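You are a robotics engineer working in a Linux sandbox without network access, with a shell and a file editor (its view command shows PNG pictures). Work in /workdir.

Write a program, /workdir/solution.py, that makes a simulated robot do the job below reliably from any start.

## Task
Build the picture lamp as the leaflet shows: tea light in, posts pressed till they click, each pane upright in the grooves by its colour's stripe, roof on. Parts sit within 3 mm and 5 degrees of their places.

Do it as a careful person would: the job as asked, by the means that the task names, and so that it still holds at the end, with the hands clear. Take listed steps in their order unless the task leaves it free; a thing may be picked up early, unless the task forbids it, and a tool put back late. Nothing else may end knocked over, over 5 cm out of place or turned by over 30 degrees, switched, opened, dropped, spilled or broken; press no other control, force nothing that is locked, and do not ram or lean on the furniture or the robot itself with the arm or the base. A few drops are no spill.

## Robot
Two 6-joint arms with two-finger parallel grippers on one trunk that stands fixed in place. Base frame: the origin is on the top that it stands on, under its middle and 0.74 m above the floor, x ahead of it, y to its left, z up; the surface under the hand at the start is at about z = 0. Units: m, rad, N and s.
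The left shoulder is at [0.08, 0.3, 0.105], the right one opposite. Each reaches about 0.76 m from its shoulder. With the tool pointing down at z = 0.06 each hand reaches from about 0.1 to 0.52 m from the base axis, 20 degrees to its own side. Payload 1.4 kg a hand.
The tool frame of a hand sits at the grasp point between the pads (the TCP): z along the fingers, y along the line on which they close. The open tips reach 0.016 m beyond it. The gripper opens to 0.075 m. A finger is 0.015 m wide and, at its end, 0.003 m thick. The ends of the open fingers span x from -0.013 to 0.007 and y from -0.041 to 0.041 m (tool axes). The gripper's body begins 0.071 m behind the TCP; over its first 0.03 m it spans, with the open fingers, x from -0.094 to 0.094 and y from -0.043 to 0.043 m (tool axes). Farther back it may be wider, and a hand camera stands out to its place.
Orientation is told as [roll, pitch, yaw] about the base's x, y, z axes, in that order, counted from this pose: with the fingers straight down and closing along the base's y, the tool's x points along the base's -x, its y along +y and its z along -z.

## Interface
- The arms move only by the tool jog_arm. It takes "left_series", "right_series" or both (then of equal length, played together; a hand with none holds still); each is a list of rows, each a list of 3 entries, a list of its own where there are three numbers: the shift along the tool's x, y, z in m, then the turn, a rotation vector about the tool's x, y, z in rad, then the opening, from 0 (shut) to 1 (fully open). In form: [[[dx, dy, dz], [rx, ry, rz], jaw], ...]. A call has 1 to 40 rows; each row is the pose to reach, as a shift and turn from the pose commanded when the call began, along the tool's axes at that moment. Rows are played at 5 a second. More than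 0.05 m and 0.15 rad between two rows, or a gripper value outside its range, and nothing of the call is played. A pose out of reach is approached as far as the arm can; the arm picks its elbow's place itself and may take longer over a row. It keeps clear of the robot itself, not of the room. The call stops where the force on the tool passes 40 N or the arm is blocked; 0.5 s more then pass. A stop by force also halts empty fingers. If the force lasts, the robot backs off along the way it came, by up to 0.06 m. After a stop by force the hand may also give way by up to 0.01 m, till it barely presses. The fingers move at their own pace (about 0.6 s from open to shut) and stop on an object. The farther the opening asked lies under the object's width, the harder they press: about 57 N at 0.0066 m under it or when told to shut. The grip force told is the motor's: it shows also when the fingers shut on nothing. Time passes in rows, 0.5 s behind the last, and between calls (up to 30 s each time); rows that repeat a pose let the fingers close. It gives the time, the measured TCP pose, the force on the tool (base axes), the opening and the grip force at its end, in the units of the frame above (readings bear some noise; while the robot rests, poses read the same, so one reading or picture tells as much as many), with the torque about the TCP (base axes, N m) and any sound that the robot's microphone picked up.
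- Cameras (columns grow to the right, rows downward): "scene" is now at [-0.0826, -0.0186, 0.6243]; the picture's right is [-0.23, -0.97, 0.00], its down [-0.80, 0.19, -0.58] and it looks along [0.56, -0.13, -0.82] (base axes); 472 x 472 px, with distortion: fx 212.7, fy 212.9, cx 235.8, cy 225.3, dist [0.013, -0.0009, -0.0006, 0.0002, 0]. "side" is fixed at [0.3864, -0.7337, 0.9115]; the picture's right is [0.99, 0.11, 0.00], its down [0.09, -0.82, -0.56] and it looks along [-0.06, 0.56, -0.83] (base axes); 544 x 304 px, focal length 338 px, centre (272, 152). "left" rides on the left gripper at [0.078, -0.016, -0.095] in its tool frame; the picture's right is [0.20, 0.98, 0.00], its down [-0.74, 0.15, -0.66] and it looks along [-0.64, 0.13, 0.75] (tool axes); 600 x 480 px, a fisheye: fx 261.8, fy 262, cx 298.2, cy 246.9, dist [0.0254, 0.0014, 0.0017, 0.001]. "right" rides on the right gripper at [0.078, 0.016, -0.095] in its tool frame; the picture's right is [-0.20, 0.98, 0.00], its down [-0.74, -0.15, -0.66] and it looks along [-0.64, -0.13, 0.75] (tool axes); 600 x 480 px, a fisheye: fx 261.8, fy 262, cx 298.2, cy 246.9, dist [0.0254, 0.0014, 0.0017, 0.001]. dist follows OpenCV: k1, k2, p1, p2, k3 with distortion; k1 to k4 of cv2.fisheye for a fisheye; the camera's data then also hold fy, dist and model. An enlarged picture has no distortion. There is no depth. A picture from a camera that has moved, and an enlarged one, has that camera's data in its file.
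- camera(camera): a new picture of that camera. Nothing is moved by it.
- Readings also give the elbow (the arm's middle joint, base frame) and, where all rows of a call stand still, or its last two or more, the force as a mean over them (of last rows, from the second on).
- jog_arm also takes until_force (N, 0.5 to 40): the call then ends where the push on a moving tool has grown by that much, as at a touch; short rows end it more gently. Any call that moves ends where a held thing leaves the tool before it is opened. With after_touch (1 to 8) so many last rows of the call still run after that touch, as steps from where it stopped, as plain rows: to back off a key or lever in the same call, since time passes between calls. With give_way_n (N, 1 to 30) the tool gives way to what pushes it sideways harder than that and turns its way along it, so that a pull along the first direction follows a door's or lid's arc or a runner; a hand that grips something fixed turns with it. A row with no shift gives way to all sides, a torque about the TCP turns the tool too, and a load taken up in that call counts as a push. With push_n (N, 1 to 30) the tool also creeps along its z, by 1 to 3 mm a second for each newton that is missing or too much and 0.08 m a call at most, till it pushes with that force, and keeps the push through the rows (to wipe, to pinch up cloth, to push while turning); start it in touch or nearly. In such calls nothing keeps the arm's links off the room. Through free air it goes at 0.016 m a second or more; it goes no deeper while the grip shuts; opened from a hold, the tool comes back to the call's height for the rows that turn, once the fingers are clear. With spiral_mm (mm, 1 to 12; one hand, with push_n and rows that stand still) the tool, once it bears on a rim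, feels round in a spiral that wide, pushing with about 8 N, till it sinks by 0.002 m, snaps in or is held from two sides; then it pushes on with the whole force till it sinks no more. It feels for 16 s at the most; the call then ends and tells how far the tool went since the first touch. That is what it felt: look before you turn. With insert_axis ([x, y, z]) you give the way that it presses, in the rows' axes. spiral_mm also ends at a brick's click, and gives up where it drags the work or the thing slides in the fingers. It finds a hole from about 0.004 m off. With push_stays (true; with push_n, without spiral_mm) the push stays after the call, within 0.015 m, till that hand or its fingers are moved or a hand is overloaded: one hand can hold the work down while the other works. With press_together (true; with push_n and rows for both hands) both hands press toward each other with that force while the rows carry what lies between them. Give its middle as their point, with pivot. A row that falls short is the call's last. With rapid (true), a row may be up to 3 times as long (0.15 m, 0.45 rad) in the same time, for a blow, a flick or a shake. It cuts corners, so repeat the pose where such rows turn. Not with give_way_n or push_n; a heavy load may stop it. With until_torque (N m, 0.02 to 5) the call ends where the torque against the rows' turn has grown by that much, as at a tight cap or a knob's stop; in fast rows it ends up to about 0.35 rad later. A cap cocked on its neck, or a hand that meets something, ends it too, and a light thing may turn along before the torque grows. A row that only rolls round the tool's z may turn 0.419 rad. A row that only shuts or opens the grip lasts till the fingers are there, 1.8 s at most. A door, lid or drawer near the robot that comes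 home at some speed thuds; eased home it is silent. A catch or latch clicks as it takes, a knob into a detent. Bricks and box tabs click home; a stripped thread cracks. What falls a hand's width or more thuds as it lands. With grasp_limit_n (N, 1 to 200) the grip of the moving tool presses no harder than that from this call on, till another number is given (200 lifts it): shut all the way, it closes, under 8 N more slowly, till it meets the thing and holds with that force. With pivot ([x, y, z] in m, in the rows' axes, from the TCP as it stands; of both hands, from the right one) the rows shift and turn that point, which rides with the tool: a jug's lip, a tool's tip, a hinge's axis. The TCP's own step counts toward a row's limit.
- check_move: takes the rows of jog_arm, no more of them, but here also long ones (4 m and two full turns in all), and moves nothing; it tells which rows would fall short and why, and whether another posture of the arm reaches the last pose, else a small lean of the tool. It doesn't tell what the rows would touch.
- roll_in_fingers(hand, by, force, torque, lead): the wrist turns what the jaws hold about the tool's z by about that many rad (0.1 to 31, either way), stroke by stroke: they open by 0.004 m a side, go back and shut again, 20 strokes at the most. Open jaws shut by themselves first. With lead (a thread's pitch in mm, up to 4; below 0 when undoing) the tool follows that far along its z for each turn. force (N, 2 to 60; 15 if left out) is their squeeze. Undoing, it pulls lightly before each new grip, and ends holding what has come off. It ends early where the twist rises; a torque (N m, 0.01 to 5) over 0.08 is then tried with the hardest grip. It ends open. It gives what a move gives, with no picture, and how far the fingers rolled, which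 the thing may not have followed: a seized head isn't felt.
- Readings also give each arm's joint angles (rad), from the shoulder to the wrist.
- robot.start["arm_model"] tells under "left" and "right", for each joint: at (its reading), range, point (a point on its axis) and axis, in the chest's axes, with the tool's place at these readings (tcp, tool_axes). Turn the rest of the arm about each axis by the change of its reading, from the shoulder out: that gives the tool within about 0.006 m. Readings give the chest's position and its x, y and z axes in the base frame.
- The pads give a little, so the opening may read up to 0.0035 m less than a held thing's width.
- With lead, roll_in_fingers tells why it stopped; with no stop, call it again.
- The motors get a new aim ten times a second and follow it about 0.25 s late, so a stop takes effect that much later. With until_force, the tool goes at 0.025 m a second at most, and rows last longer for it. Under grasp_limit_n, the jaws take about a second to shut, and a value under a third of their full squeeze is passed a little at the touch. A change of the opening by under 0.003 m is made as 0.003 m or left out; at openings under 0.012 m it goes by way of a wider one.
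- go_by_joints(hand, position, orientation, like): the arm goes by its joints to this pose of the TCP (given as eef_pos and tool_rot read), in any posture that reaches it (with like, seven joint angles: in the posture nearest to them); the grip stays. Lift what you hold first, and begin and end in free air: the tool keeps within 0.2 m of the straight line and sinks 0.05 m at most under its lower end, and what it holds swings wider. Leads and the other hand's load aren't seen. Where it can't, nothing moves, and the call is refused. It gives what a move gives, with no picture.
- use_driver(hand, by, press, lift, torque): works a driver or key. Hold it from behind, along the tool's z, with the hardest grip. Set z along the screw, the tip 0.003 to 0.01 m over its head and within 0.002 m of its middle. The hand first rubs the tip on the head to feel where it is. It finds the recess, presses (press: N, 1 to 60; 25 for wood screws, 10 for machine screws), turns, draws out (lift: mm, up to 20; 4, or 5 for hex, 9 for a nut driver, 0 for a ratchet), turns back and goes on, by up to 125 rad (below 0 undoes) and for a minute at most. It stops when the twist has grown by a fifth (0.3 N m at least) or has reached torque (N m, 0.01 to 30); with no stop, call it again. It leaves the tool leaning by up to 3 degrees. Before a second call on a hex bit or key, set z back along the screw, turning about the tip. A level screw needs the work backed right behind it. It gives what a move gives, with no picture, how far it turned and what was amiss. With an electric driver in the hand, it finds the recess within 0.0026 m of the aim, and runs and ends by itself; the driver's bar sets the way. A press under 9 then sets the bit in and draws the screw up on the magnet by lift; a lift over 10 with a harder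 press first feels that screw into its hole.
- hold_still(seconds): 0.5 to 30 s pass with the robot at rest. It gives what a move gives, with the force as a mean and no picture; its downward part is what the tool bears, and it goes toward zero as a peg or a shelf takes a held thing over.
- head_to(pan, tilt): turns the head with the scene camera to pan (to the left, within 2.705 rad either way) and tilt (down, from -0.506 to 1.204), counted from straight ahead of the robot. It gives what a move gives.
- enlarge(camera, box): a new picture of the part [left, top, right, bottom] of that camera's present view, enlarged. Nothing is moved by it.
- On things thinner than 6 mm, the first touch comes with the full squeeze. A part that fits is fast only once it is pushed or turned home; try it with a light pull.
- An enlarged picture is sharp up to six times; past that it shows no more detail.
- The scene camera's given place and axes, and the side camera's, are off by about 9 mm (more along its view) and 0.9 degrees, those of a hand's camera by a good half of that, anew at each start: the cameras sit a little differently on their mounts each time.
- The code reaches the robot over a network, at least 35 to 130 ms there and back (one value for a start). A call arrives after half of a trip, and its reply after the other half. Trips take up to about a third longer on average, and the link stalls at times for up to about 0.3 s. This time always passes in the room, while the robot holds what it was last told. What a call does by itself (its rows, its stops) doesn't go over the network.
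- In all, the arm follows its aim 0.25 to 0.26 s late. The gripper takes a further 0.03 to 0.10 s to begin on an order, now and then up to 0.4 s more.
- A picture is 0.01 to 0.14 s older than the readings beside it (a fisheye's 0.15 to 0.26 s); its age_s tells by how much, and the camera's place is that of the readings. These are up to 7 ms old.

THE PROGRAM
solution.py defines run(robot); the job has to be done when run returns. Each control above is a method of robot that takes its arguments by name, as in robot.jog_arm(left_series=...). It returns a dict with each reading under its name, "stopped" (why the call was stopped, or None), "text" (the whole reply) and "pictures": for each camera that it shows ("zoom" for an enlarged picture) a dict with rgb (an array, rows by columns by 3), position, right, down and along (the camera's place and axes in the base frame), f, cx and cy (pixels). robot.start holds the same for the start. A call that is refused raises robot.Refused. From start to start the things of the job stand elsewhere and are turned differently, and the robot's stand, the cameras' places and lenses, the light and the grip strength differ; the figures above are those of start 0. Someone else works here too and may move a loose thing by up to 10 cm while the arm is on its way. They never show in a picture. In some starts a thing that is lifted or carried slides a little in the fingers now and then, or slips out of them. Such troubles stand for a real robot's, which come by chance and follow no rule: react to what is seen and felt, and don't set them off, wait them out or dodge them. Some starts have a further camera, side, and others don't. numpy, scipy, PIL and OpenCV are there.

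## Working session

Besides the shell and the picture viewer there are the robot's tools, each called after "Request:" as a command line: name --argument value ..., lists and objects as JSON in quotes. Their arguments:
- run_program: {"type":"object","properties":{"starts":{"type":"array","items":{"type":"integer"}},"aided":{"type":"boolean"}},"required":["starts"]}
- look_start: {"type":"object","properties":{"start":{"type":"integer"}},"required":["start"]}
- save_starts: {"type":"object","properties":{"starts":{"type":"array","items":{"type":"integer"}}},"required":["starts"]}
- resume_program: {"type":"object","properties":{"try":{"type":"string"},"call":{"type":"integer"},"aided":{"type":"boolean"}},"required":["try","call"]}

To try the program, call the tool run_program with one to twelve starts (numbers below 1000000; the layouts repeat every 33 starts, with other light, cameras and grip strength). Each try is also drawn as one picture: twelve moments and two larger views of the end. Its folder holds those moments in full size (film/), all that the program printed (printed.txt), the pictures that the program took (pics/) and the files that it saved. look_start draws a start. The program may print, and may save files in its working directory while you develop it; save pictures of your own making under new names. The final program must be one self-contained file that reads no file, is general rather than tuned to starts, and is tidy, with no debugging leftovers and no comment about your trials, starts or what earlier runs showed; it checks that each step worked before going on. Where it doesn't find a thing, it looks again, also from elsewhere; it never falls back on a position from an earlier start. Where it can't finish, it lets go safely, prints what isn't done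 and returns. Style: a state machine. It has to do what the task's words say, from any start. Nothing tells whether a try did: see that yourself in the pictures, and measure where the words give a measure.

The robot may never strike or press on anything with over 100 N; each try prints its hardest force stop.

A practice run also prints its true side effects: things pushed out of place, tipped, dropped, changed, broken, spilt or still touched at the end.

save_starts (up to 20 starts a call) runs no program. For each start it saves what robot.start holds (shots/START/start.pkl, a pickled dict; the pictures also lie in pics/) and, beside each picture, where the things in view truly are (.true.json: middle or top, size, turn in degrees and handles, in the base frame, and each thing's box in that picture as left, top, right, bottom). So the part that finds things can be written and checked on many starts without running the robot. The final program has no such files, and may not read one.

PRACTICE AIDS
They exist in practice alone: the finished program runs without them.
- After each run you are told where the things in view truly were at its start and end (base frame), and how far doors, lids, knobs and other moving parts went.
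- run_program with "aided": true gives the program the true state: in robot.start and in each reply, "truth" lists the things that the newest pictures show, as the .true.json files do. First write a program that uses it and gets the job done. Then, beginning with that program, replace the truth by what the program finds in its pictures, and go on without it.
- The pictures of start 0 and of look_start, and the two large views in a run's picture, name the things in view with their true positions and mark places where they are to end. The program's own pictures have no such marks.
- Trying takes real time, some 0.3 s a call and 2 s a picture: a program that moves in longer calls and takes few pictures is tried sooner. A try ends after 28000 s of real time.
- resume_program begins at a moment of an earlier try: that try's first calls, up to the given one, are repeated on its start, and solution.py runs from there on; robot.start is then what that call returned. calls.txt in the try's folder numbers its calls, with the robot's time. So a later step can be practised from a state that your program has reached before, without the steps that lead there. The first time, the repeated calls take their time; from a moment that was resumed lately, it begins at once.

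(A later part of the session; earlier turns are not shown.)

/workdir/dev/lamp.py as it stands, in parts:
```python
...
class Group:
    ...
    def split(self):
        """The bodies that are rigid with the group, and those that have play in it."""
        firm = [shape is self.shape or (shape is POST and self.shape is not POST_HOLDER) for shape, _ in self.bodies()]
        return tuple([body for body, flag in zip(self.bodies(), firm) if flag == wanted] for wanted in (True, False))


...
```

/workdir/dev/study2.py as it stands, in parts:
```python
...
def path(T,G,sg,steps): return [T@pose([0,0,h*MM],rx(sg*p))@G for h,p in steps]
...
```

```bash
cd /workdir; grep -v "jog\|watch" runs/033_start194/trace.txt | awk '$2>="c285" && $2<="c352"' | grep -v "find pic.*\(189.6\|132\.  \|102\.  \)" | cut -c1-150; grep "== reach\|== turn" runs/033_start194/trace.txt
```

```text
  299 c285    fit 147 sup 0.89/1464 [  4.1  -4.3  -8.0 | -2.2 -2.3  0.2] sd [0.1 0.1 0.1] match 0.84
  299 c285    fit 148 sup 0.90/1327 [  0.0  -0.0  -0.1 | -0.0  0.0 -0.0] sd [0.1 0.1 0.1] match 0.84
  299 c285    kf left base chi 3.0 off [ 0.3 -0.1  0.2  3.  -1.1 -2.7] slop [  0.1   0.4   1.1 |  0.1  0.1  0.1] at [ 415.1 -140.4] -25.3
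  299 c285 == choose
  299 c285 == reach blue pane left tilt 58 z 91 cost 0.76
  305 c287    fit 149 sup 0.73/774 [ -4.1   7.4   5.9 | -1.2  0.3 -5.1] sd [0.1 0.2 0.1] match 0.72
  305 c287    fit 150 sup 0.96/96 [ -1.1   0.9   0.4 | -0.0 -0.9  0.3] sd [0.1 0.4 0.3] match 0.94
  305 c287    kf left pane holder chi 7.8 off [-0.   0.3  0.4  3.3 -1.8 -3.9] slop [  0.2   0.3  -1.0 |  0.2 -0.2  0.0] at [ 256.8 -330.9] -95.9
  308 c290    fit 151 sup 0.96/106 [  0.2  -0.2   0.3 | -0.3  0.0  0.0] sd [0.1 0.3 0.1] match 0.97
  308 c290    kf left pane holder chi 1.0 off [-0.1  0.3  0.3  3.3 -1.8 -3.9] slop [  0.1   0.2  -0.8 |  0.4 -0.3 -0.0] at [ 256.8 -330.6] -95.9
  308 c290    fit 152 sup 0.86/332 [  0.3   0.5  -0.2 |  0.6  1.6  0.4] sd [0.1 0.9 0.1] match 0.86
  308 c290    fit 153 sup 0.56/334 [  0.6  -0.2   0.2 |  0.7  2.6  2.1] sd [0.2 5.1 0.5] match 0.56
  308 c290    fit 154 sup 0.92/332 [  0.6  -0.5  -0.0 |  0.1 -0.9 -0.1] sd [0.1 0.7 0.1] match 0.92
  308 c290    fit 155 sup 0.89/332 [  0.3   0.5  -0.2 | -1.8  1.9  0.5] sd [0.1 0.9 0.1] match 0.89
  308 c290    fit 156 sup 0.92/334 [  0.2  -0.3  -0.1 |  2.8  1.3 -0.1] sd [0.1 0.8 0.1] match 0.92
  308 c290 part pane holder 0 0.88 [  0.7   0.2  -0.1 | -1.6  0.1 -0.1]
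  308 c290 == grasp
  313 c294    fit 157 sup 1.00/88 [ -0.6  -0.5   0.7 |  0.0  0.1 -0.0] sd [0.1 0.3 0.1] match 0.99
  313 c294    kf left pane holder chi 1.2 off [-0.   0.4  0.3  3.2 -1.7 -3.8] slop [  0.3   0.5  -1.1 |  0.3 -0.3 -0.0] at [ 256.8 -331.1] -96.0
  315 c295 == carry
  320 c298    fit 158 sup 0.49/137 [  3.2   1.6  -3.0 |  0.1  0.6  1.4] sd [2.  1.1 1.7] match 0.51
  320 c298    fit 159 sup 0.49/267 [ -0.9  -0.1   0.4 |  0.7  0.1  0.9] sd [1.2 0.6 1. ] match 0.55
  320 c298 !! SETBACK Setback('the base is not where it was')
  320 c298 == recover
  322 c299 == survey
  328 c307 find pic 167 [140. 140.  22.] 0.71 [ 430.6 -126.    -8.7] -24
  328 c307 find pic 167 [109.8 159.8  23.9] 0.62 [ 274.8 -318.   -14.4] -96
  328 c307 == rethink
  328 c307 == carry
  337 c310    fit 160 sup 0.29/166 [  2.2  -3.0  -0.6 | -0.3  0.4 -0.5] sd [2.7 0.9 1.9] match 0.32
  337 c310    fit 161 sup 0.20/330 [ -0.2   0.8   0.7 | -0.1 -0.2 -0.5] sd [0.9 0.3 0.7] match 0.22
  337 c310 !! SETBACK Setback('the base is not where it was')
  337 c310 == recover
  340 c311 == survey
  345 c319 find pic 170 [140. 140.  22.] 0.71 [ 430.6 -126.    -8.8] -24
  345 c319 find pic 170 [109.8 159.8  23.9] 0.61 [ 274.8 -318.1  -14.5] -96
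  345 c319 == rethink
  345 c319 == carry
  355 c322    fit 162 sup 0.32/192 [  4.4  -2.0   0.2 |  0.3 -0.0 -1.1] sd [2.  1.2 1.5] match 0.32
  355 c322    fit 163 sup 0.21/409 [ -0.2   0.6   0.5 | -0.4 -0.3 -0.6] sd [0.6 0.4 0.5] match 0.23
  355 c322 !! SETBACK Setback('the base is not where it was')
  355 c322 == recover
  357 c323 == survey
  363 c331 find pic 173 [140. 140.  22.] 0.71 [ 430.7 -126.    -8.9] -24
  363 c331 find pic 173 [109.8 159.8  23.9] 0.62 [ 274.8 -318.1  -14.5] -96
  363 c331 == rethink
  363 c331 == carry
  372 c334    fit 164 sup 0.30/184 [ -2.0  -1.0   1.6 |  0.5  0.4  0.1] sd [2.  0.7 1.5] match 0.33
  372 c334    fit 165 sup 0.22/345 [ -0.4   0.9   0.9 | -0.3 -0.2 -0.6] sd [0.8 0.3 0.7] match 0.25
  372 c334 !! SETBACK Setback('the base is not where it was')
  372 c334 == recover
  374 c335 == survey
  380 c343 find pic 176 [140. 140.  22.] 0.71 [ 430.6 -126.    -8.8] -24
  380 c343 find pic 176 [109.8 159.8  23.9] 0.63 [ 274.9 -318.1  -14.5] -96
  380 c343 == rethink
  380 c343 == put_back
  380 c343 == lay_down
  398 c348 == choose
  398 c348 == reach red pane right tilt 30 z 80 cost 0.56
  410 c351    fit 166 sup 0.52/742 [ -1.2   0.9  -2.1 | -0.9  0.4 -1.0] sd [0.1 0.1 0.2] match 0.54
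  410 c351    fit 167 sup 0.93/183 [  0.1  -0.2  -0.3 | -0.1  0.5 -0.2] sd [0.2 0.2 0.3] match 0.93
  410 c351    kf right pane holder chi 9.3 off [ 0.6 -0.2  0.3  1.7  3.2  2.4] slop [ -0.5  -0.7   3.4 |  0.9 -0.6  0.1] at [ 258.3 -329.1] -96.9
   27 c016 == reach tea light right tilt 10 z 25 cost 0.01
   70 c062 == reach post 1 right tilt 20 z 94 cost 0.17
  120 c111 == reach post 2 right tilt 20 z 94 cost 0.16
  177 c170 == reach post 4 right tilt 20 z 94 cost 0.15
  226 c216 == reach post 3 right tilt 20 z 94 cost 0.17
  299 c285 == reach blue pane left tilt 58 z 91 cost 0.76
  398 c348 == reach red pane right tilt 30 z 80 cost 0.56
  462 c412 == reach green pane right tilt 30 z 80 cost 0.24
  518 c468 == reach yellow pane right tilt 20 z 80 cost 0.38
```

View /workdir/runs/033_start194/film.png

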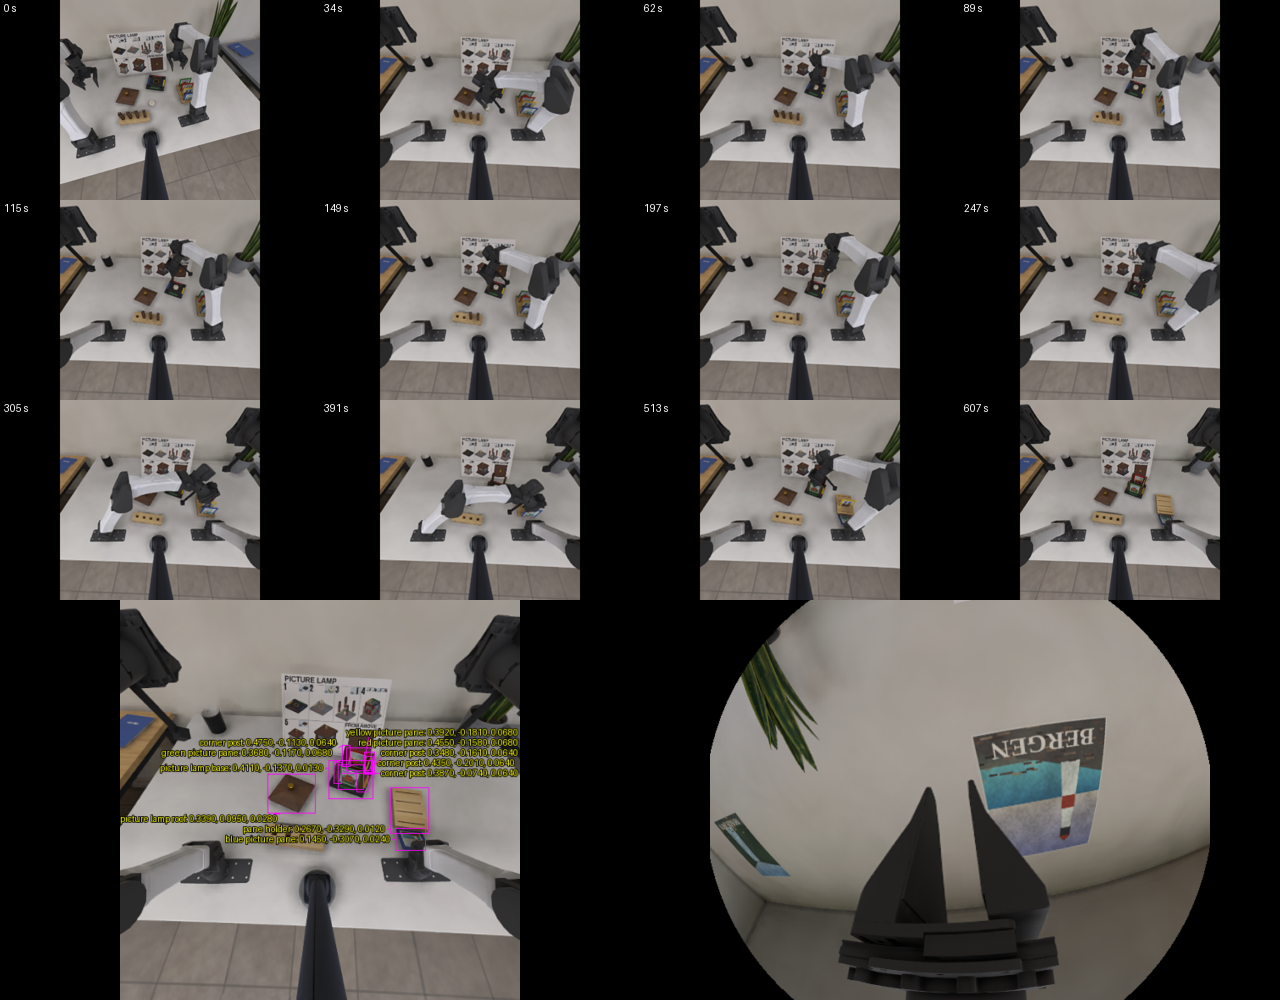

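```bash
cd /workdir; grep -B9 -A14 SETBACK runs/033_start185/trace.txt | grep -v "jog\|find pic" | cut -c1-170; echo;  grep -B9 -A12 SETBACK runs/033_start195/trace.txt | grep -v "find pic"| cut -c1-200; grep "== reach" runs/033_start195/trace.txt | tail -3;  grep "== reach" runs/033_start185/trace.txt | sed -n 5,7p
```

```text
  291 c257 part pane holder 1 0.94 [  0.4  -0.2  -0.3 | -1.6 -0.0 -0.1]
  291 c257 == grasp
  296 c260    fit 138 sup 0.94/101 [ -0.0   0.4  -0.0 | -0.1  0.1  0.2] sd [0.2 0.2 0.1] match 0.95
  296 c260    kf right pane holder chi 0.7 off [-0.1  0.2 -0.  -0.2 -0.   1. ] slop [  0.3  -1.0   0.2 |  0.2  0.0 -0.1] at [244.3   3.5] 81.0
  298 c261 == carry
  301 c264    fit 139 sup 0.64/335 [ -2.7  -1.7  -0.8 | -1.0  2.3 -1.0] sd [0.4 0.4 0.3] match 0.64
  301 c264    fit 140 sup 0.39/714 [  0.1  -0.7   0.6 | -0.2  0.2  0.2] sd [0.1 0.1 0.1] match 0.45
  301 c264 !! SETBACK Setback('the base is not where it was')
  301 c264 == recover
  304 c265 == survey
  311 c273 == rethink
  311 c273 == carry
  319 c276    fit 141 sup 0.87/457 [ -6.1   0.3   3.3 | -0.0  0.3 -3.2] sd [0.2 0.1 0.2] match 0.81
  319 c276    fit 142 sup 0.87/960 [ -0.3  -0.3   0.1 | -0.2 -0.0  0.0] sd [0.1 0.1 0.1] match 0.84
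  319 c276    kf right base chi 7.2 off [-0.1  0.3 -0.1 -0.1 -0.1  0.9] slop [  0.1  -0.8  -3.0 |  0.4 -0.3 -0.1] at [322.1 238.9] -117.3
  319 c277    fit 143 sup 0.85/331 [ -0.0   0.0   0.0 | -0.0  0.0  0.0] sd [0.3 0.3 0.1] match 0.85
  319 c277 SLIP [  0.0   0.1   0.0 |  0.0 -1.7 -0.5] 0.85 touched

   27 c016    fit 4 sup 0.91/400 [ -4.5   1.7   8.1 |  0.1  4.0 -1.3] sd [0.1 0.1 0.3] match 0.86
   27 c016    fit 5 sup 0.91/400 [ -0.0   0.0   0.0 |  0.0  0.0 -0.0] sd [0.1 0.1 0.3] match 0.86
   27 c016    kf right base chi 6.4 off [ 0.3 -0.  -0.3 -3.8 -1.1 -3.8] slop [ -0.2  -0.2   2.2 | -0.1 -0.0  0.1] at [ 370.  -240.8] 122.1
   27 c016 == choose
   27 c016 == reach tea light right tilt 0 z 24 cost 0.57
   33 c018    fit 6 sup 1.00/186 [  0.8  -1.1  -1.3 | -0.2 -0.1 -0.1] sd [0.2 0.2 0.7] match 0.99
   33 c018    fit 7 sup 1.00/186 [  0.0  -0.0  -0.0 | -0.0 -0.0 -0.0] sd [0.2 0.2 0.7] match 0.99
   33 c018    kf right tea light chi 0.6 off [ 0.3  0.1 -0.3 -3.8 -1.3 -4.1] slop [ -0.1  -0.3   1.9 | -0.0 -0.1  0.0] at [ 155.4 -249.5] -24.3
   35 c019    jog right 7 {} F [0.0, -0.4, 1.6] open 0.0601 {'right hand out of reach, approached as far as the arm can': "row 3 (row 3: the arm would meet the robot's body; short by "}
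   35 c019 !! SETBACK Setback('the right arm fell short: out of reach')
   35 c019 == recover
   35 c020    jog right 1 {'grasp_limit_n': 200} F [1.2, -1.4, 1.5] open 0.0601 {}
   38 c021 == survey
   43 c029 == choose
   43 c029 == reach tea light right tilt 10 z 25 cost 1.16
   52 c031    fit 8 sup 0.99/183 [  0.2   0.5   0.1 | -0.3  0.6 -0.1] sd [0.2 0.1 0.7] match 0.97
--
  502 c536    kf right roof chi 7.3 off [-0.1  0.3 -0.4 -3.8 -1.8 -5.6] slop [  0.1  -0.7   0.6 | -0.5 -0.2 -0.1] at [492.3  50.7] -106.9
  502 c536 == grasp
  506 c537    jog right 8 {'until_force': 22} F [-6.3, -5.0, -0.8] open 0.0439 {}
  508 c539    jog right 1 {'grasp_limit_n': 200} F [-4.4, -3.6, 0.0] open 0.0208 {}
  508 c540    fit 292 sup 0.88/229 [  0.5   0.5   0.1 | -0.0 -0.0 -0.1] sd [0.1 0.1 0.1] match 0.87
  508 c540    kf right roof chi 0.6 off [-0.1  0.3 -0.3 -3.8 -1.8 -5.6] slop [ -0.1  -0.9   0.5 | -0.5 -0.2 -0.0] at [492.5  50.9] -106.9
  510 c541 == carry
  514 c544    fit 293 sup 0.32/209 [  0.1   4.0  -6.6 | -0.5 -0.4  1.0] sd [2.5 0.7 4.9] match 0.32
  514 c544    fit 294 sup 0.32/317 [  1.0  -0.3  -1.1 | -0.0 -0.1 -0.0] sd [0.6 0.3 1.4] match 0.30
  514 c544 !! SETBACK Setback('the base is not where it was')
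  514 c544 == recover
  516 c545 == survey
  520 c553 == rethink
  520 c553 == carry
  526 c556    fit 295 sup 0.96/274 [ -2.4   3.5  -1.2 | -0.2 -0.0  4.6] sd [0.3 0.2 0.7] match 0.94
  526 c556    fit 296 sup 0.95/264 [  0.2  -0.0   0.6 |  0.2  0.4 -0.3] sd [0.1 0.  0.3] match 0.92
  526 c556    kf right base chi 2.1 off [-0.1  0.3 -0.3 -3.8 -1.8 -5.6] slop [ -0.3  -0.6   0.5 | -0.2 -0.4 -0.0] at [ 371.2 -240.5] 123.4
  526 c557    fit 297 sup 0.83/401 [  0.0   0.0   0.0 |  0.0 -0.0 -0.0] sd [0.1 0.1 0. ] match 0.79
  398 c419 == reach green pane right tilt 30 z 80 cost 0.13
  448 c476 == reach yellow pane right tilt 30 z 64 cost 0.86
  494 c531 == reach roof right tilt 30 z 54 cost 0.28
  220 c201 == reach post 4 left tilt 20 z 94 cost 0.17
  282 c252 == reach red pane right tilt 58 z 91 cost 0.76
  378 c351 == reach green pane right tilt 58 z 91 cost 0.79
```

```bash
cd /workdir; cat > dev/multi.py <<'E'
import cv2, numpy as np, sys
sys.path.insert(0,'/workdir/dev'); from mont import mont
ims=[]
for a in sys.argv[2:]:
    r,n=a.split(':'); n,*k=n.split('/'); im=cv2.imread('/workdir/runs/%s_start%s/fits/%03d.jpg'%(*r.split('_'),int(n)))
    ims+=[im[:,600*int(j):600*int(j)+600] for j in (k[0] if k else '0')]
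if all(not i[482:].any() for i in ims): ims=[i[:480] for i in ims]
c=int(sys.argv[1]); ims+=[ims[0]*0]*(-len(ims)%c)
im=np.vstack([np.hstack(ims[i:i+c]) for i in range(0,len(ims),c)]); f=min(1,1500/im.shape[1])
cv2.imwrite('/workdir/out/a.png',cv2.resize(im,None,fx=f,fy=f,interpolation=cv2.INTER_AREA))
E
python3 dev/multi.py 3 033_194:159/01 033_185:140/0 033_185:142/0 033_195:294/0 033_195:296/0
```

```text
(no output)
```

View /workdir/out/a.png

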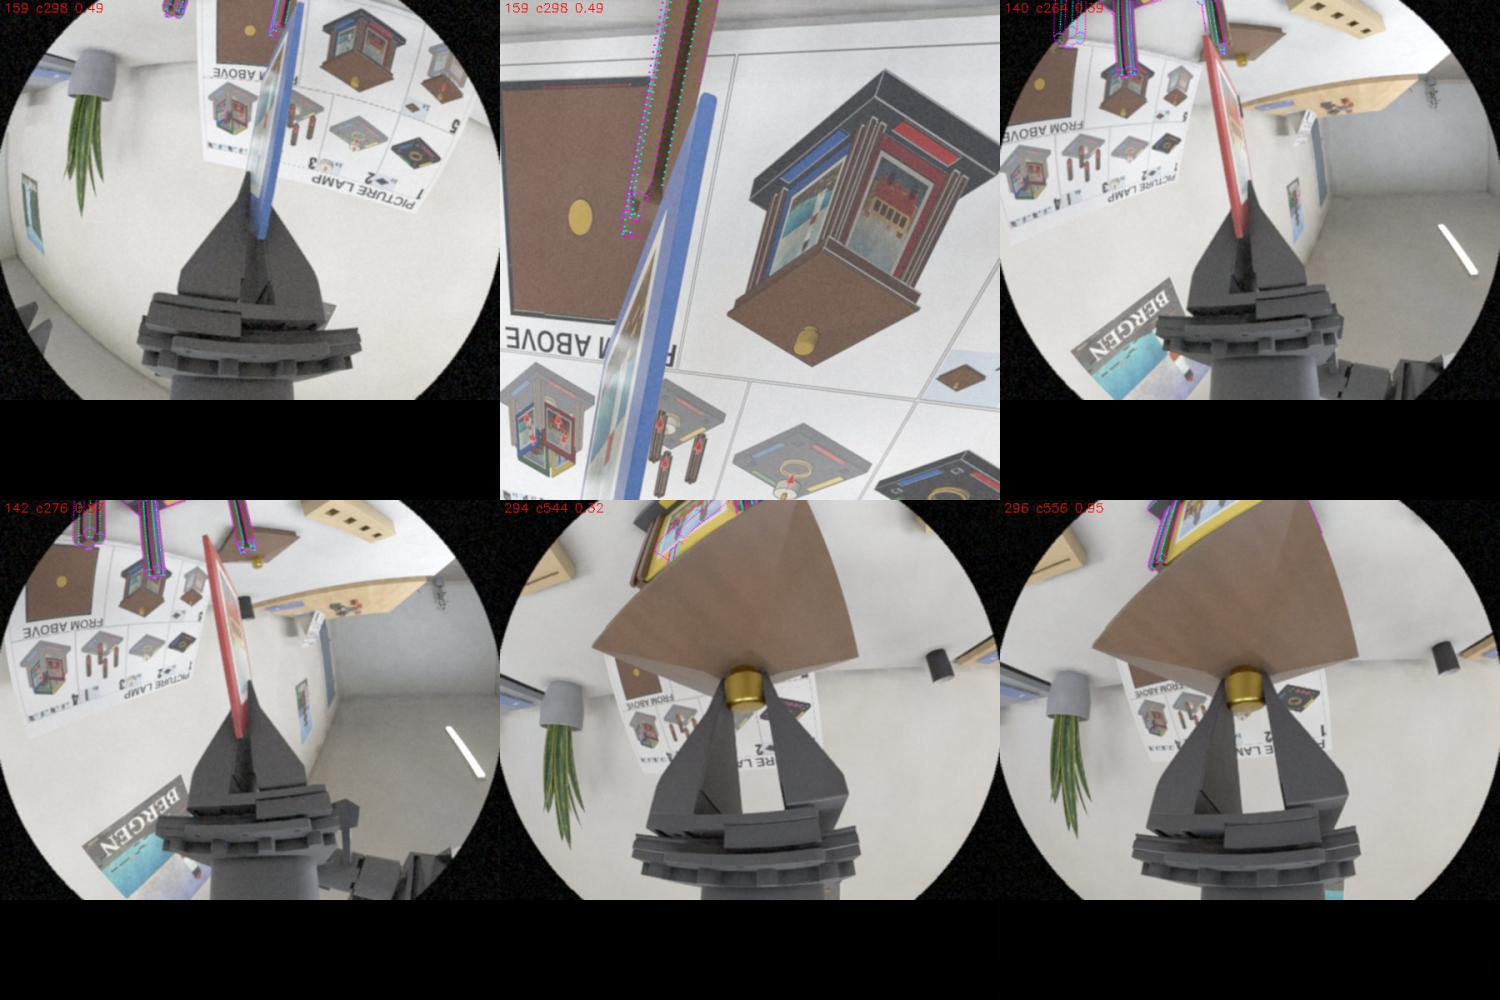

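```bash
cd /workdir; grep "== reach\|== turn\|withdraw\|SLIP\|SETB" runs/033_start190/trace.txt | cut -c1-120; grep -B12 -A16 SETBACK runs/033_start190/trace.txt | grep -v " kf " | cut -c1-220; echo; grep "== reach\|== turn\|withdraw\|SLIP\|SETB" runs/033_start187/trace.txt | cut -c1-120
```

```text
   48 c030 == reach tea light right tilt 10 z 25 cost 0.01
   79 c065 == withdraw
  103 c097 == reach post 1 right tilt 30 z 94 cost 0.14
  151 c152 == withdraw
  184 c192 == reach post 4 right tilt 30 z 94 cost 0.14
  241 c249 == reach post 2 right tilt 20 z 94 cost 0.14
  259 c263 SLIP [ -0.0  -0.3  -2.1 |  0.2 -0.0  0.7] 0.73 
  303 c316 == reach post 3 right tilt 37 z 94 cost 0.31
  357 c370 == turn_lamp
  392 c383 == reach yellow pane right tilt 40 z 64 cost 0.60
  450 c439 == reach blue pane right tilt 30 z 80 cost 0.09
  471 c452 SLIP [  0.0  -0.3  -4.7 | -0.1  0.0 -0.1] 0.89 
  503 c495 == turn_lamp
  528 c509 == turn_lamp
  550 c523 == turn_lamp
  572 c537 == turn_lamp
  593 c551 == turn_lamp
  615 c565 == turn_lamp
  638 c579 == turn_lamp
  660 c593 == reach green pane right tilt 30 z 80 cost 0.12
  710 c648 == reach red pane right tilt 30 z 80 cost 0.09
  731 c662 SLIP [ -0.0  -0.5  -4.2 | -0.3 -0.0  0.4] 0.76 
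  737 c670 SLIP [ -0.0  -0.6  -4.7 |  0.3 -0.0  0.7] 0.85 
  747 c685 == withdraw
  765 c713 == withdraw
  769 c718 SLIP [ -0.0   0.6   4.7 | -0.3 -0.0 -0.7] 0.79 touched
  771 c722 SLIP [  0.0  -0.5  -4.7 |  0.3  0.0  0.6] 0.88 
  773 c726 SLIP [ -0.0   0.5   4.7 | -0.3  0.0 -0.5] 0.81 
  775 c730 SLIP [  0.0  -0.4  -4.7 |  0.2  0.0  0.5] 0.88 touched
  783 c741 == withdraw
  787 c746 SLIP [ -0.0   0.6   4.5 | -0.3 -0.0 -0.7] 0.79 touched
  789 c750 SLIP [  0.0  -0.5  -4.5 |  0.3  0.0  0.6] 0.78 
  817 c786 == reach roof right tilt 40 z 54 cost 0.46
  833 c797 !! SETBACK Setback('the right arm fell short: stopped in row 5 (right hand): the held thing left the tool; th
  850 c809 == reach roof left tilt 40 z 54 cost 0.40
  821 c788    fit 389 sup 0.86/290 [ -2.6  -1.1   2.6 |  0.5  0.1  0.1] sd [0.1 0.1 0.2] match 0.83
  821 c788    fit 390 sup 0.86/290 [  0.0   0.0  -0.0 |  0.0  0.0  0.0] sd [0.1 0.1 0.2] match 0.83
  824 c791    fit 391 sup 0.95/574 [  1.8  -1.0   0.8 |  0.2 -0.0 -0.2] sd [0.1 0.1 0.1] match 0.88
  824 c791 == grasp
  827 c792    jog right 7 {'until_force': 22} F [-1.1, -1.0, 1.9] open 0.044 {}
  829 c794    jog right 1 {'grasp_limit_n': 200} F [-4.5, -7.1, 0.3] open 0.0207 {}
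  829 c795    fit 392 sup 0.90/279 [  0.5  -0.1   0.4 | -0.0  0.1 -0.0] sd [0.1 0.1 0.1] match 0.86
  831 c796 == carry
  833 c797    jog right 16 {} F [2.4, 1.4, 0.6] open 0.0 {'stopped': 'stopped in row 5 (right hand): the held thing left the tool;'}
  833 c797 !! SETBACK Setback('the right arm fell short: stopped in row 5 (right hand): the held thing left the tool; the commanded pose is now the measured one')
  833 c797 == recover
  834 c798    jog right 1 {'grasp_limit_n': 200} F [-3.3, -3.0, -2.7] open 0.044 {}
  837 c799 == survey
  843 c807 find pic 436 [140. 140.  22.] 0.68 [440.2 -72.6 -15.6] 52
  843 c807 find pic 436 [189.6  59.6  29.8] 0.83 [203.8 155.8  -3.6] -94
  843 c807 find pic 436 [109.8 159.8  23.9] 0.81 [ 257.4 -381.7  -16.4] -67
  843 c807 find pic 436 [132.  132.   55.2] 0.78 [390.7 173.3 -12.5] 111
  843 c807 find pic 436 [102.   50.4  89.3] 0.75 [ 608.3 -246.7  -12. ] -87
  843 c807 == choose
  843 c807 == take_bearings
  850 c809    fit 393 sup 0.87/1260 [  1.1  -2.8  -3.1 |  0.9  0.5 -0.8] sd [0.1 0.1 0.1] match 0.84
  850 c809    fit 394 sup 0.85/721 [  0.1  -0.1  -0.4 |  0.1 -0.1  0.0] sd [0.1 0.1 0.2] match 0.82
  850 c809 == choose
  850 c809 == reach roof left tilt 40 z 54 cost 0.40
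  856 c811    fit 395 sup 0.90/288 [  0.6   1.3  -1.2 | -0.0  0.1  0.9] sd [0.2 0.1 0.2] match 0.85

   25 c015 == reach tea light right tilt 20 z 26 cost 0.25
   68 c064 == reach post 1 right tilt 44 z 94 cost 0.53
  115 c122 == withdraw
  144 c161 == reach post 4 right tilt 30 z 94 cost 0.15
  203 c227 == reach post 2 right tilt 30 z 94 cost 0.23
  265 c288 == reach post 3 left tilt 37 z 94 cost 0.56
  306 c328 == withdraw
  348 c382 == reach green pane right tilt 40 z 80 cost 0.77
  407 c445 == reach red pane right tilt 30 z 80 cost 0.12
  455 c501 == turn_lamp
  478 c514 == reach blue pane right tilt 40 z 64 cost 0.61
  528 c571 == reach yellow pane right tilt 30 z 80 cost 0.12
  576 c628 == reach roof left tilt 40 z 54 cost 0.65
```

```bash
cd /workdir; grep " kf .* base" runs/033_start190/trace.txt | head -1 | sed 's/.* at //' ; grep "find pic" runs/033_start190/trace.txt | head -1; awk '($2>="c369" && $2<="c383") || ($2>="c494" && $2<="c540")' runs/033_start190/trace.txt | grep -v "  fit" | sed 's/chi.* at / at /' | cut -c1-150; awk '$2>="c660" && $2<="c732"' runs/033_start190/trace.txt | grep -B1 "SLIP\|watch" | grep -v "^--" | cut -c1-175 | head -60
```

```text
[461.8 -68.4] 26.9
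   16 c014 find pic 4 [140. 140.  22.] 0.82 [449.1 -69.8 -16.5] 26
  355 c369    jog right 1 {'grasp_limit_n': 200} F [3.2, 1.4, 1.4] open 0.0363 {}
  357 c370 == choose
  357 c370 == turn_lamp
  372 c372    kf right base  at [463.3 -71. ] 26.5
  374 c375    kf right base  at [463.4 -71.4] 26.4
  378 c376    jog right 7 {'until_force': 22} F [-0.6, 0.1, 0.8] open 0.0363 {}
  379 c377    jog right 1 {'grasp_limit_n': 200} F [-6.2, -3.5, 0.7] open 0.0152 {}
  390 c381    jog right 1 {'grasp_limit_n': 200} F [-1.2, -0.4, 0.2] open 0.0355 {}
  392 c383    kf right base  at [461.7 -73.1] 69.4
  392 c383 == choose
  392 c383 == reach yellow pane right tilt 40 z 64 cost 0.60
  503 c495    kf right base  at [461.4 -75.9] 68.7
  503 c495 part base blue pane 0.98 [  0.2  -0.1  -0.0 | -0.3  0.1 -0.2]
  503 c495 == choose
  503 c495 == turn_lamp
  510 c497    kf right base  at [461.4 -76.3] 68.6
  513 c500    kf right base  at [461.3 -76.3] 68.6
  516 c501    jog right 7 {'until_force': 22} F [0.6, 0.5, 1.5] open 0.0363 {}
  518 c503    jog right 1 {'grasp_limit_n': 200} F [4.4, 2.1, 4.4] open 0.0152 {}
  526 c507    jog right 1 {'grasp_limit_n': 200} F [2.5, 2.8, 2.0] open 0.0363 {}
  528 c509    kf right base  at [458.4 -72.9] 53.8
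  528 c509 == choose
  528 c509 == turn_lamp
  534 c511    kf right base  at [458.2 -72.9] 53.8
  537 c514    kf right base  at [458.4 -73.5] 53.7
  540 c515    jog right 7 {'until_force': 22} F [0.1, 0.2, 1.6] open 0.0363 {}
  542 c517    jog right 1 {'grasp_limit_n': 200} F [-4.2, -1.3, -0.1] open 0.0152 {}
  548 c521    jog right 1 {'grasp_limit_n': 200} F [-4.9, -2.8, -1.9] open 0.0363 {}
  550 c523    kf right base  at [457.7 -72.6] 53.0
  550 c523 == choose
  550 c523 == turn_lamp
  556 c525    kf right base  at [457.6 -72.7] 53.0
  559 c528    kf right base  at [457.6 -73.1] 53.0
  562 c529    jog right 7 {'until_force': 22} F [-0.3, 0.0, 2.0] open 0.0363 {}
  564 c531    jog right 1 {'grasp_limit_n': 200} F [2.2, 2.5, 4.1] open 0.0152 {}
  569 c535    jog right 1 {'grasp_limit_n': 200} F [-1.6, -2.2, 0.8] open 0.0363 {}
  572 c537    kf right base  at [457.2 -72. ] 52.9
  572 c537 == choose
  572 c537 == turn_lamp
  578 c539    kf right base  at [457.3 -72.2] 53.0
  731 c662    fit 332 sup 0.76/303 [  0.0  -0.0   0.0 | -0.0 -0.0 -0.0] sd [0.8 0.7 0.6] match 0.76
  731 c662 SLIP [ -0.0  -0.5  -4.2 | -0.3 -0.0  0.4] 0.76 
  731 c662 watch [  0.5   3.5 137.4] rot [ 0.3 -6.  -0.3] F [ 1.3 -1.2  1.5] lag [ 1.5 -2.1 -1.8] inhand [  3.5   0.1   3.2 | -0.3  0.2  0.4] open 2.2
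  734 c666    fit 334 sup 0.78/305 [ -0.0  -0.0  -0.0 | -0.0 -0.0 -0.0] sd [0.7 0.7 0.6] match 0.78
  734 c666 watch [  1.9   1.4 107.8] rot [-0.  -5.8  0.4] F [ 4.2 -1.7  2.7] lag [-0.6 -0.3  1.7] inhand [  3.5   0.2   3.2 | -0.3  0.2  0.2] open 2.2
  737 c670    fit 336 sup 0.85/283 [  0.0  -0.0   0.0 |  0.0  0.0 -0.0] sd [0.8 0.8 0.6] match 0.85
  737 c670 SLIP [ -0.0  -0.6  -4.7 |  0.3 -0.0  0.7] 0.85 
  737 c670 watch [ 1.2  0.4 97.2] rot [ 0.1 -5.9 -0.5] F [ 5.8 -1.7  3.2] lag [ 0.8 -0.3  0.7] inhand [  5.8  -0.2   7.3 | -0.1  0.2  0.9] open 2.2
  738 c674    fit 338 sup 0.84/282 [  0.0  -0.0  -0.0 |  0.0 -0.0  0.0] sd [0.9 0.8 0.6] match 0.84
  738 c674 watch [ 0.1 -0.8 96.3] rot [-0.2 -5.9 -0.4] F [ 5.2 -1.8  3.1] lag [0.7 0.8 0.7] inhand [  5.8  -0.4   7.3 |  0.0  0.1  1.0] open 2.2
  742 c679    fit 340 sup 0.85/277 [  0.0  -0.0  -0.0 | -0.0 -0.0  0.0] sd [0.9 0.8 0.6] match 0.85
  742 c679 watch [-2.2  0.  93.9] rot [ 0.1 -6.1 -0.2] F [ 4.5 -1.6  2.7] lag [-0.2  0.8  0.2] inhand [  5.7  -0.3   7.3 |  0.0  0.1  1.1] open 2.2
  747 c685    fit 342 sup 0.87/279 [  0.0  -0.0  -0.0 |  0.0 -0.0  0.0] sd [0.8 0.8 0.6] match 0.87
  747 c685 watch [ 3.5 -1.2 94.5] rot [ 0.3 -1.3  0. ] F [-2.8  0.6  6.4] lag [-1.7  0.  -7.3] inhand [  6.4  -0.2   6.9 | -0.0  0.6  1.1] open 2.2
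  750 c690    fit 344 sup 0.78/317 [  0.0  -0.0  -0.0 |  0.0 -0.0  0.0] sd [0.7 0.6 0.6] match 0.78
  750 c690 watch [  5.7  -2.9 110.9] rot [-0.1 -1.8 -0. ] F [-4.8  1.1 -3.6] lag [-0.4  1.  -1.7] inhand [  6.2  -0.3   7.0 |  0.0  0.5  1.1] open 2.2
  753 c694    fit 346 sup 0.76/316 [  0.0  -0.0  -0.0 |  0.0 -0.0  0.0] sd [0.9 0.8 0.6] match 0.76
  753 c694 watch [  0.8  -1.4 102.1] rot [-0.2 -5.6  0.1] F [ 5.6 -0.6  3.1] lag [0.2 1.9 0.8] inhand [  6.1  -0.3   7.1 |  0.0  0.4  1.1] open 2.2
  755 c698    fit 348 sup 0.73/316 [  0.0  -0.0  -0.0 |  0.0 -0.0  0.0] sd [0.8 0.8 0.6] match 0.73
  755 c698 watch [  0.7  -0.8 100.9] rot [-0.2 -6.1  0.1] F [ 5.7 -2.1  2.5] lag [0.8 0.4 1.1] inhand [  6.0  -0.2   7.1 | -0.0  0.3  1.0] open 2.2
  757 c702    fit 350 sup 0.85/282 [  0.0  -0.0  -0.0 | -0.0 -0.0  0.0] sd [0.9 0.8 0.6] match 0.85
  757 c702 watch [ 0.4 -1.4 96.2] rot [-0.1 -6.   0. ] F [-1.   0.8 -1.5] lag [1.2 1.2 1.3] inhand [  5.9  -0.3   7.2 |  0.0  0.3  1.0] open 2.2
  760 c707    fit 352 sup 0.85/280 [  0.0  -0.0  -0.0 |  0.0 -0.0  0.0] sd [0.9 0.8 0.5] match 0.85
  760 c707 watch [ 0.9 -1.3 94.5] rot [-0.3 -6.9  0. ] F [ 4.7 -2.3  3.4] lag [-2.2  1.4 -0.7] inhand [  5.9  -0.4   7.2 |  0.0  0.2  1.1] open 2.2
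  765 c713    fit 354 sup 0.80/303 [  0.0  -0.0  -0.0 |  0.0 -0.0  0.0] sd [0.7 0.6 0.6] match 0.80
  765 c713 watch [ 4.9 -1.9 93.6] rot [-0.1 -2.1  0.2] F [-0.4 -1.1 10.5] lag [-2.2  0.5 -7.3] inhand [  5.8  -0.3   7.3 | -0.0  0.2  1.0] open 2.2
  769 c718    fit 356 sup 0.79/304 [  0.0   0.0   0.0 |  0.0 -0.0  0.0] sd [0.7 0.6 0.8] match 0.79
  769 c718 SLIP [ -0.0   0.6   4.7 | -0.3 -0.0 -0.7] 0.79 touched
  769 c718 watch [  7.4  -2.6 113.9] rot [-0.5 -3.   1.2] F [-4.6  2.2 -3.7] lag [-0.3 -0.3 -1.1] inhand [  3.4   0.2   3.2 | -0.3  0.2  0.3] open 2.2
  771 c722    fit 358 sup 0.86/279 [  0.0  -0.0   0.0 | -0.0 -0.0 -0.0] sd [0.8 0.8 0.6] match 0.86
  771 c722 SLIP [  0.0  -0.5  -4.7 |  0.3  0.0  0.6] 0.88 
  771 c722 watch [-0.2 -0.2 96.4] rot [-0.2 -5.6 -0.5] F [ 4.8 -1.2  2.2] lag [1.4 1.  1.5] inhand [  5.8  -0.2   7.3 | -0.0  0.2  0.9] open 2.2
  773 c726    fit 360 sup 0.81/304 [ -0.0  -0.0   0.0 |  0.0  0.0  0.0] sd [0.8 0.7 0.7] match 0.81
  773 c726 SLIP [ -0.0   0.5   4.7 | -0.3  0.0 -0.5] 0.81 
  773 c726 watch [  1.5  -0.8 106.7] rot [-0.3 -6.5  0.4] F [-1.3  1.4 -3.4] lag [-0.9  0.5  0.3] inhand [  3.4   0.1   3.2 | -0.3  0.2  0.4] open 2.2
  775 c730    fit 362 sup 0.87/267 [  0.0  -0.0   0.0 |  0.0  0.0 -0.0] sd [0.8 0.8 0.5] match 0.87
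  775 c730 SLIP [  0.0  -0.4  -4.7 |  0.2  0.0  0.5] 0.88 touched
  775 c730 watch [ 0.1  0.8 91.1] rot [ 0.1 -6.3 -0.5] F [-5.3  2.9 -4. ] lag [ 0.2 -0.8 -0.5] inhand [  5.8  -0.2   7.2 | -0.1  0.2  0.9] open 2.2
```

```bash
cd /workdir; python3 dev/multi.py 3 033_190:334/012 033_190:336/012
```

```text
(no output)
```

View /workdir/out/a.png

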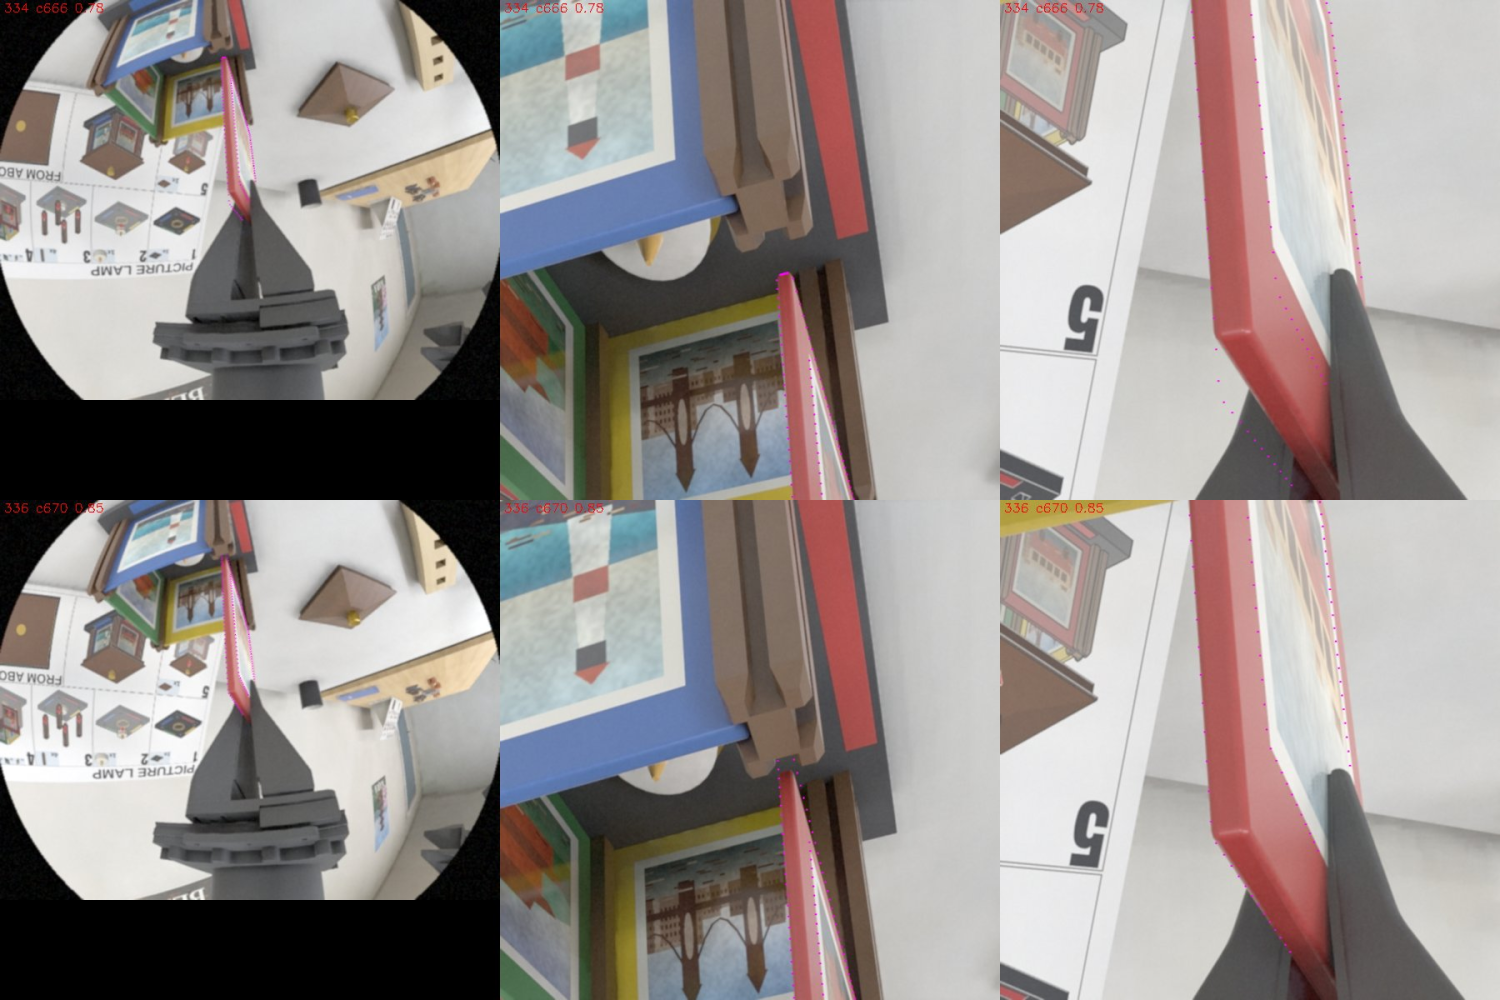

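```bash
cd /workdir; cat dev/slip_test.py dev/inhand.py; du -sh runs; df -h . | tail -1
```

```text
exec(open('/workdir/dev/inhand.py').read())
import time
def desc(k,seat):
    g=gap(np.eye(4),seat@inv(k['grasped'])); R=k['grasped'][:3,:3]; d=g[:3]@R*1000
    return d[0],d[1],-d[2],np.degrees(g[4])
if __name__=='__main__':
  rng=np.random.default_rng(0); res=collections.defaultdict(list)
  for run in sorted(glob.glob('/workdir/runs/'+sys.argv[1])):
    run=run.split('/')[-1]; last=None
    for k in looks(run):
        if k['state']!='carry' or k['job'] is last: continue
        last=k['job']; load(k); kind=k['name'].split()[-1 if 'pane' in k['name'] else 0]
        f=lambda seat: fit_held(k['pics'],k['camera'],k['tool'],k['shape'],seat,k['screens'],False)
        t=time.time(); sup,seat=f(k['grasped']); t=time.time()-t; d=desc(k,seat); res[kind+' plain'].append((sup,*d,t))
        if abs(d[0])>.3 or abs(d[2])>.3 or abs(d[3])>1.2: print(run,k['call'],k['name'],'%.2f'%sup,np.round(d,1))
        c=k['job'].plan.corner
        for lab,sx,sw in (('down',0,0),('any',2,.05)):
            s=rng.uniform(2,8 if kind in('tea','roof') else 12); x=rng.normal()*sx; w=rng.normal()*sw
            slip=twist(np.append(seat[:3,:3]@[x*MM,0,-s*MM],[0,w,0]),np.zeros(3))
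            start=twist(gap(np.eye(4),seat@inv(k['grasped']))*[1,0,1,0,1,0],np.zeros(3))@k['grasped']
            s2,got=f(inv(slip)@start); e=(apply(inv(seat)@got,c)-c)*1000
            res[kind+' '+lab].append((abs(e[0]),abs(e[1]),abs(e[2]),abs(np.degrees(gap(seat,got)[4]))))
  for n,v in sorted(res.items()):
    v=np.array(v)
    if 'plain' in n: print(n,len(v),'support min/median',v[:,0].min().round(2),np.median(v[:,0]).round(2),'median',np.median(v[:,1:],0),'mad',1.48*np.median(abs(v[:,1:5]-np.median(v[:,1:5],0)),0))
    else: print(n,'median',np.median(v,0),'p90',np.percentile(v,90,0),'max',v.max(0))
# dataset of in-hand looks
exec(open('/workdir/dev/cp.py').read())
import re
def looks(run):
    out=[]; fits=[]; name=None
    for l in open(f'/workdir/runs/{run}/trace.txt'):
        w=l.split()
        if len(w)<4: continue
        if w[2]=='==':
            state=w[3]
            if state=='reach': name=' '.join(w[4:6]); job=None
            if state=='carry' and job is None: job=cp(f'{run}/cp/{int(w[1][1:]):04d}_carry')
        if w[2]=='kf': fits=[]
        if w[2]=='fit': fits.append(int(w[3]))
        if w[2]=='watch' and job and fits: out.append(dict(run=run,call=int(w[1][1:]),name=name,state=state,fit=fits[0],job=job,line=l))
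    return out
def load(k):
    r=fitrec(k['run'],k['fit']); job=k['job']; BASE=job.bench.lamp.shape
    ev=lambda n: BASE if n=='BASE' else eval(n)
    k.update(pics=[raw(k['run'],n) for n in r['pics']],camera=r['camera'],screens=[(ev(n),T) for n,T in r['screens']],shape=ev(r['bodies'][0][0]),tool=pose(r['a'][2],r['a'][1]),grasped=job.plan.arm.load[1])
    return k
13G	runs
/dev/vda        252G   14G   68G  17% /
```

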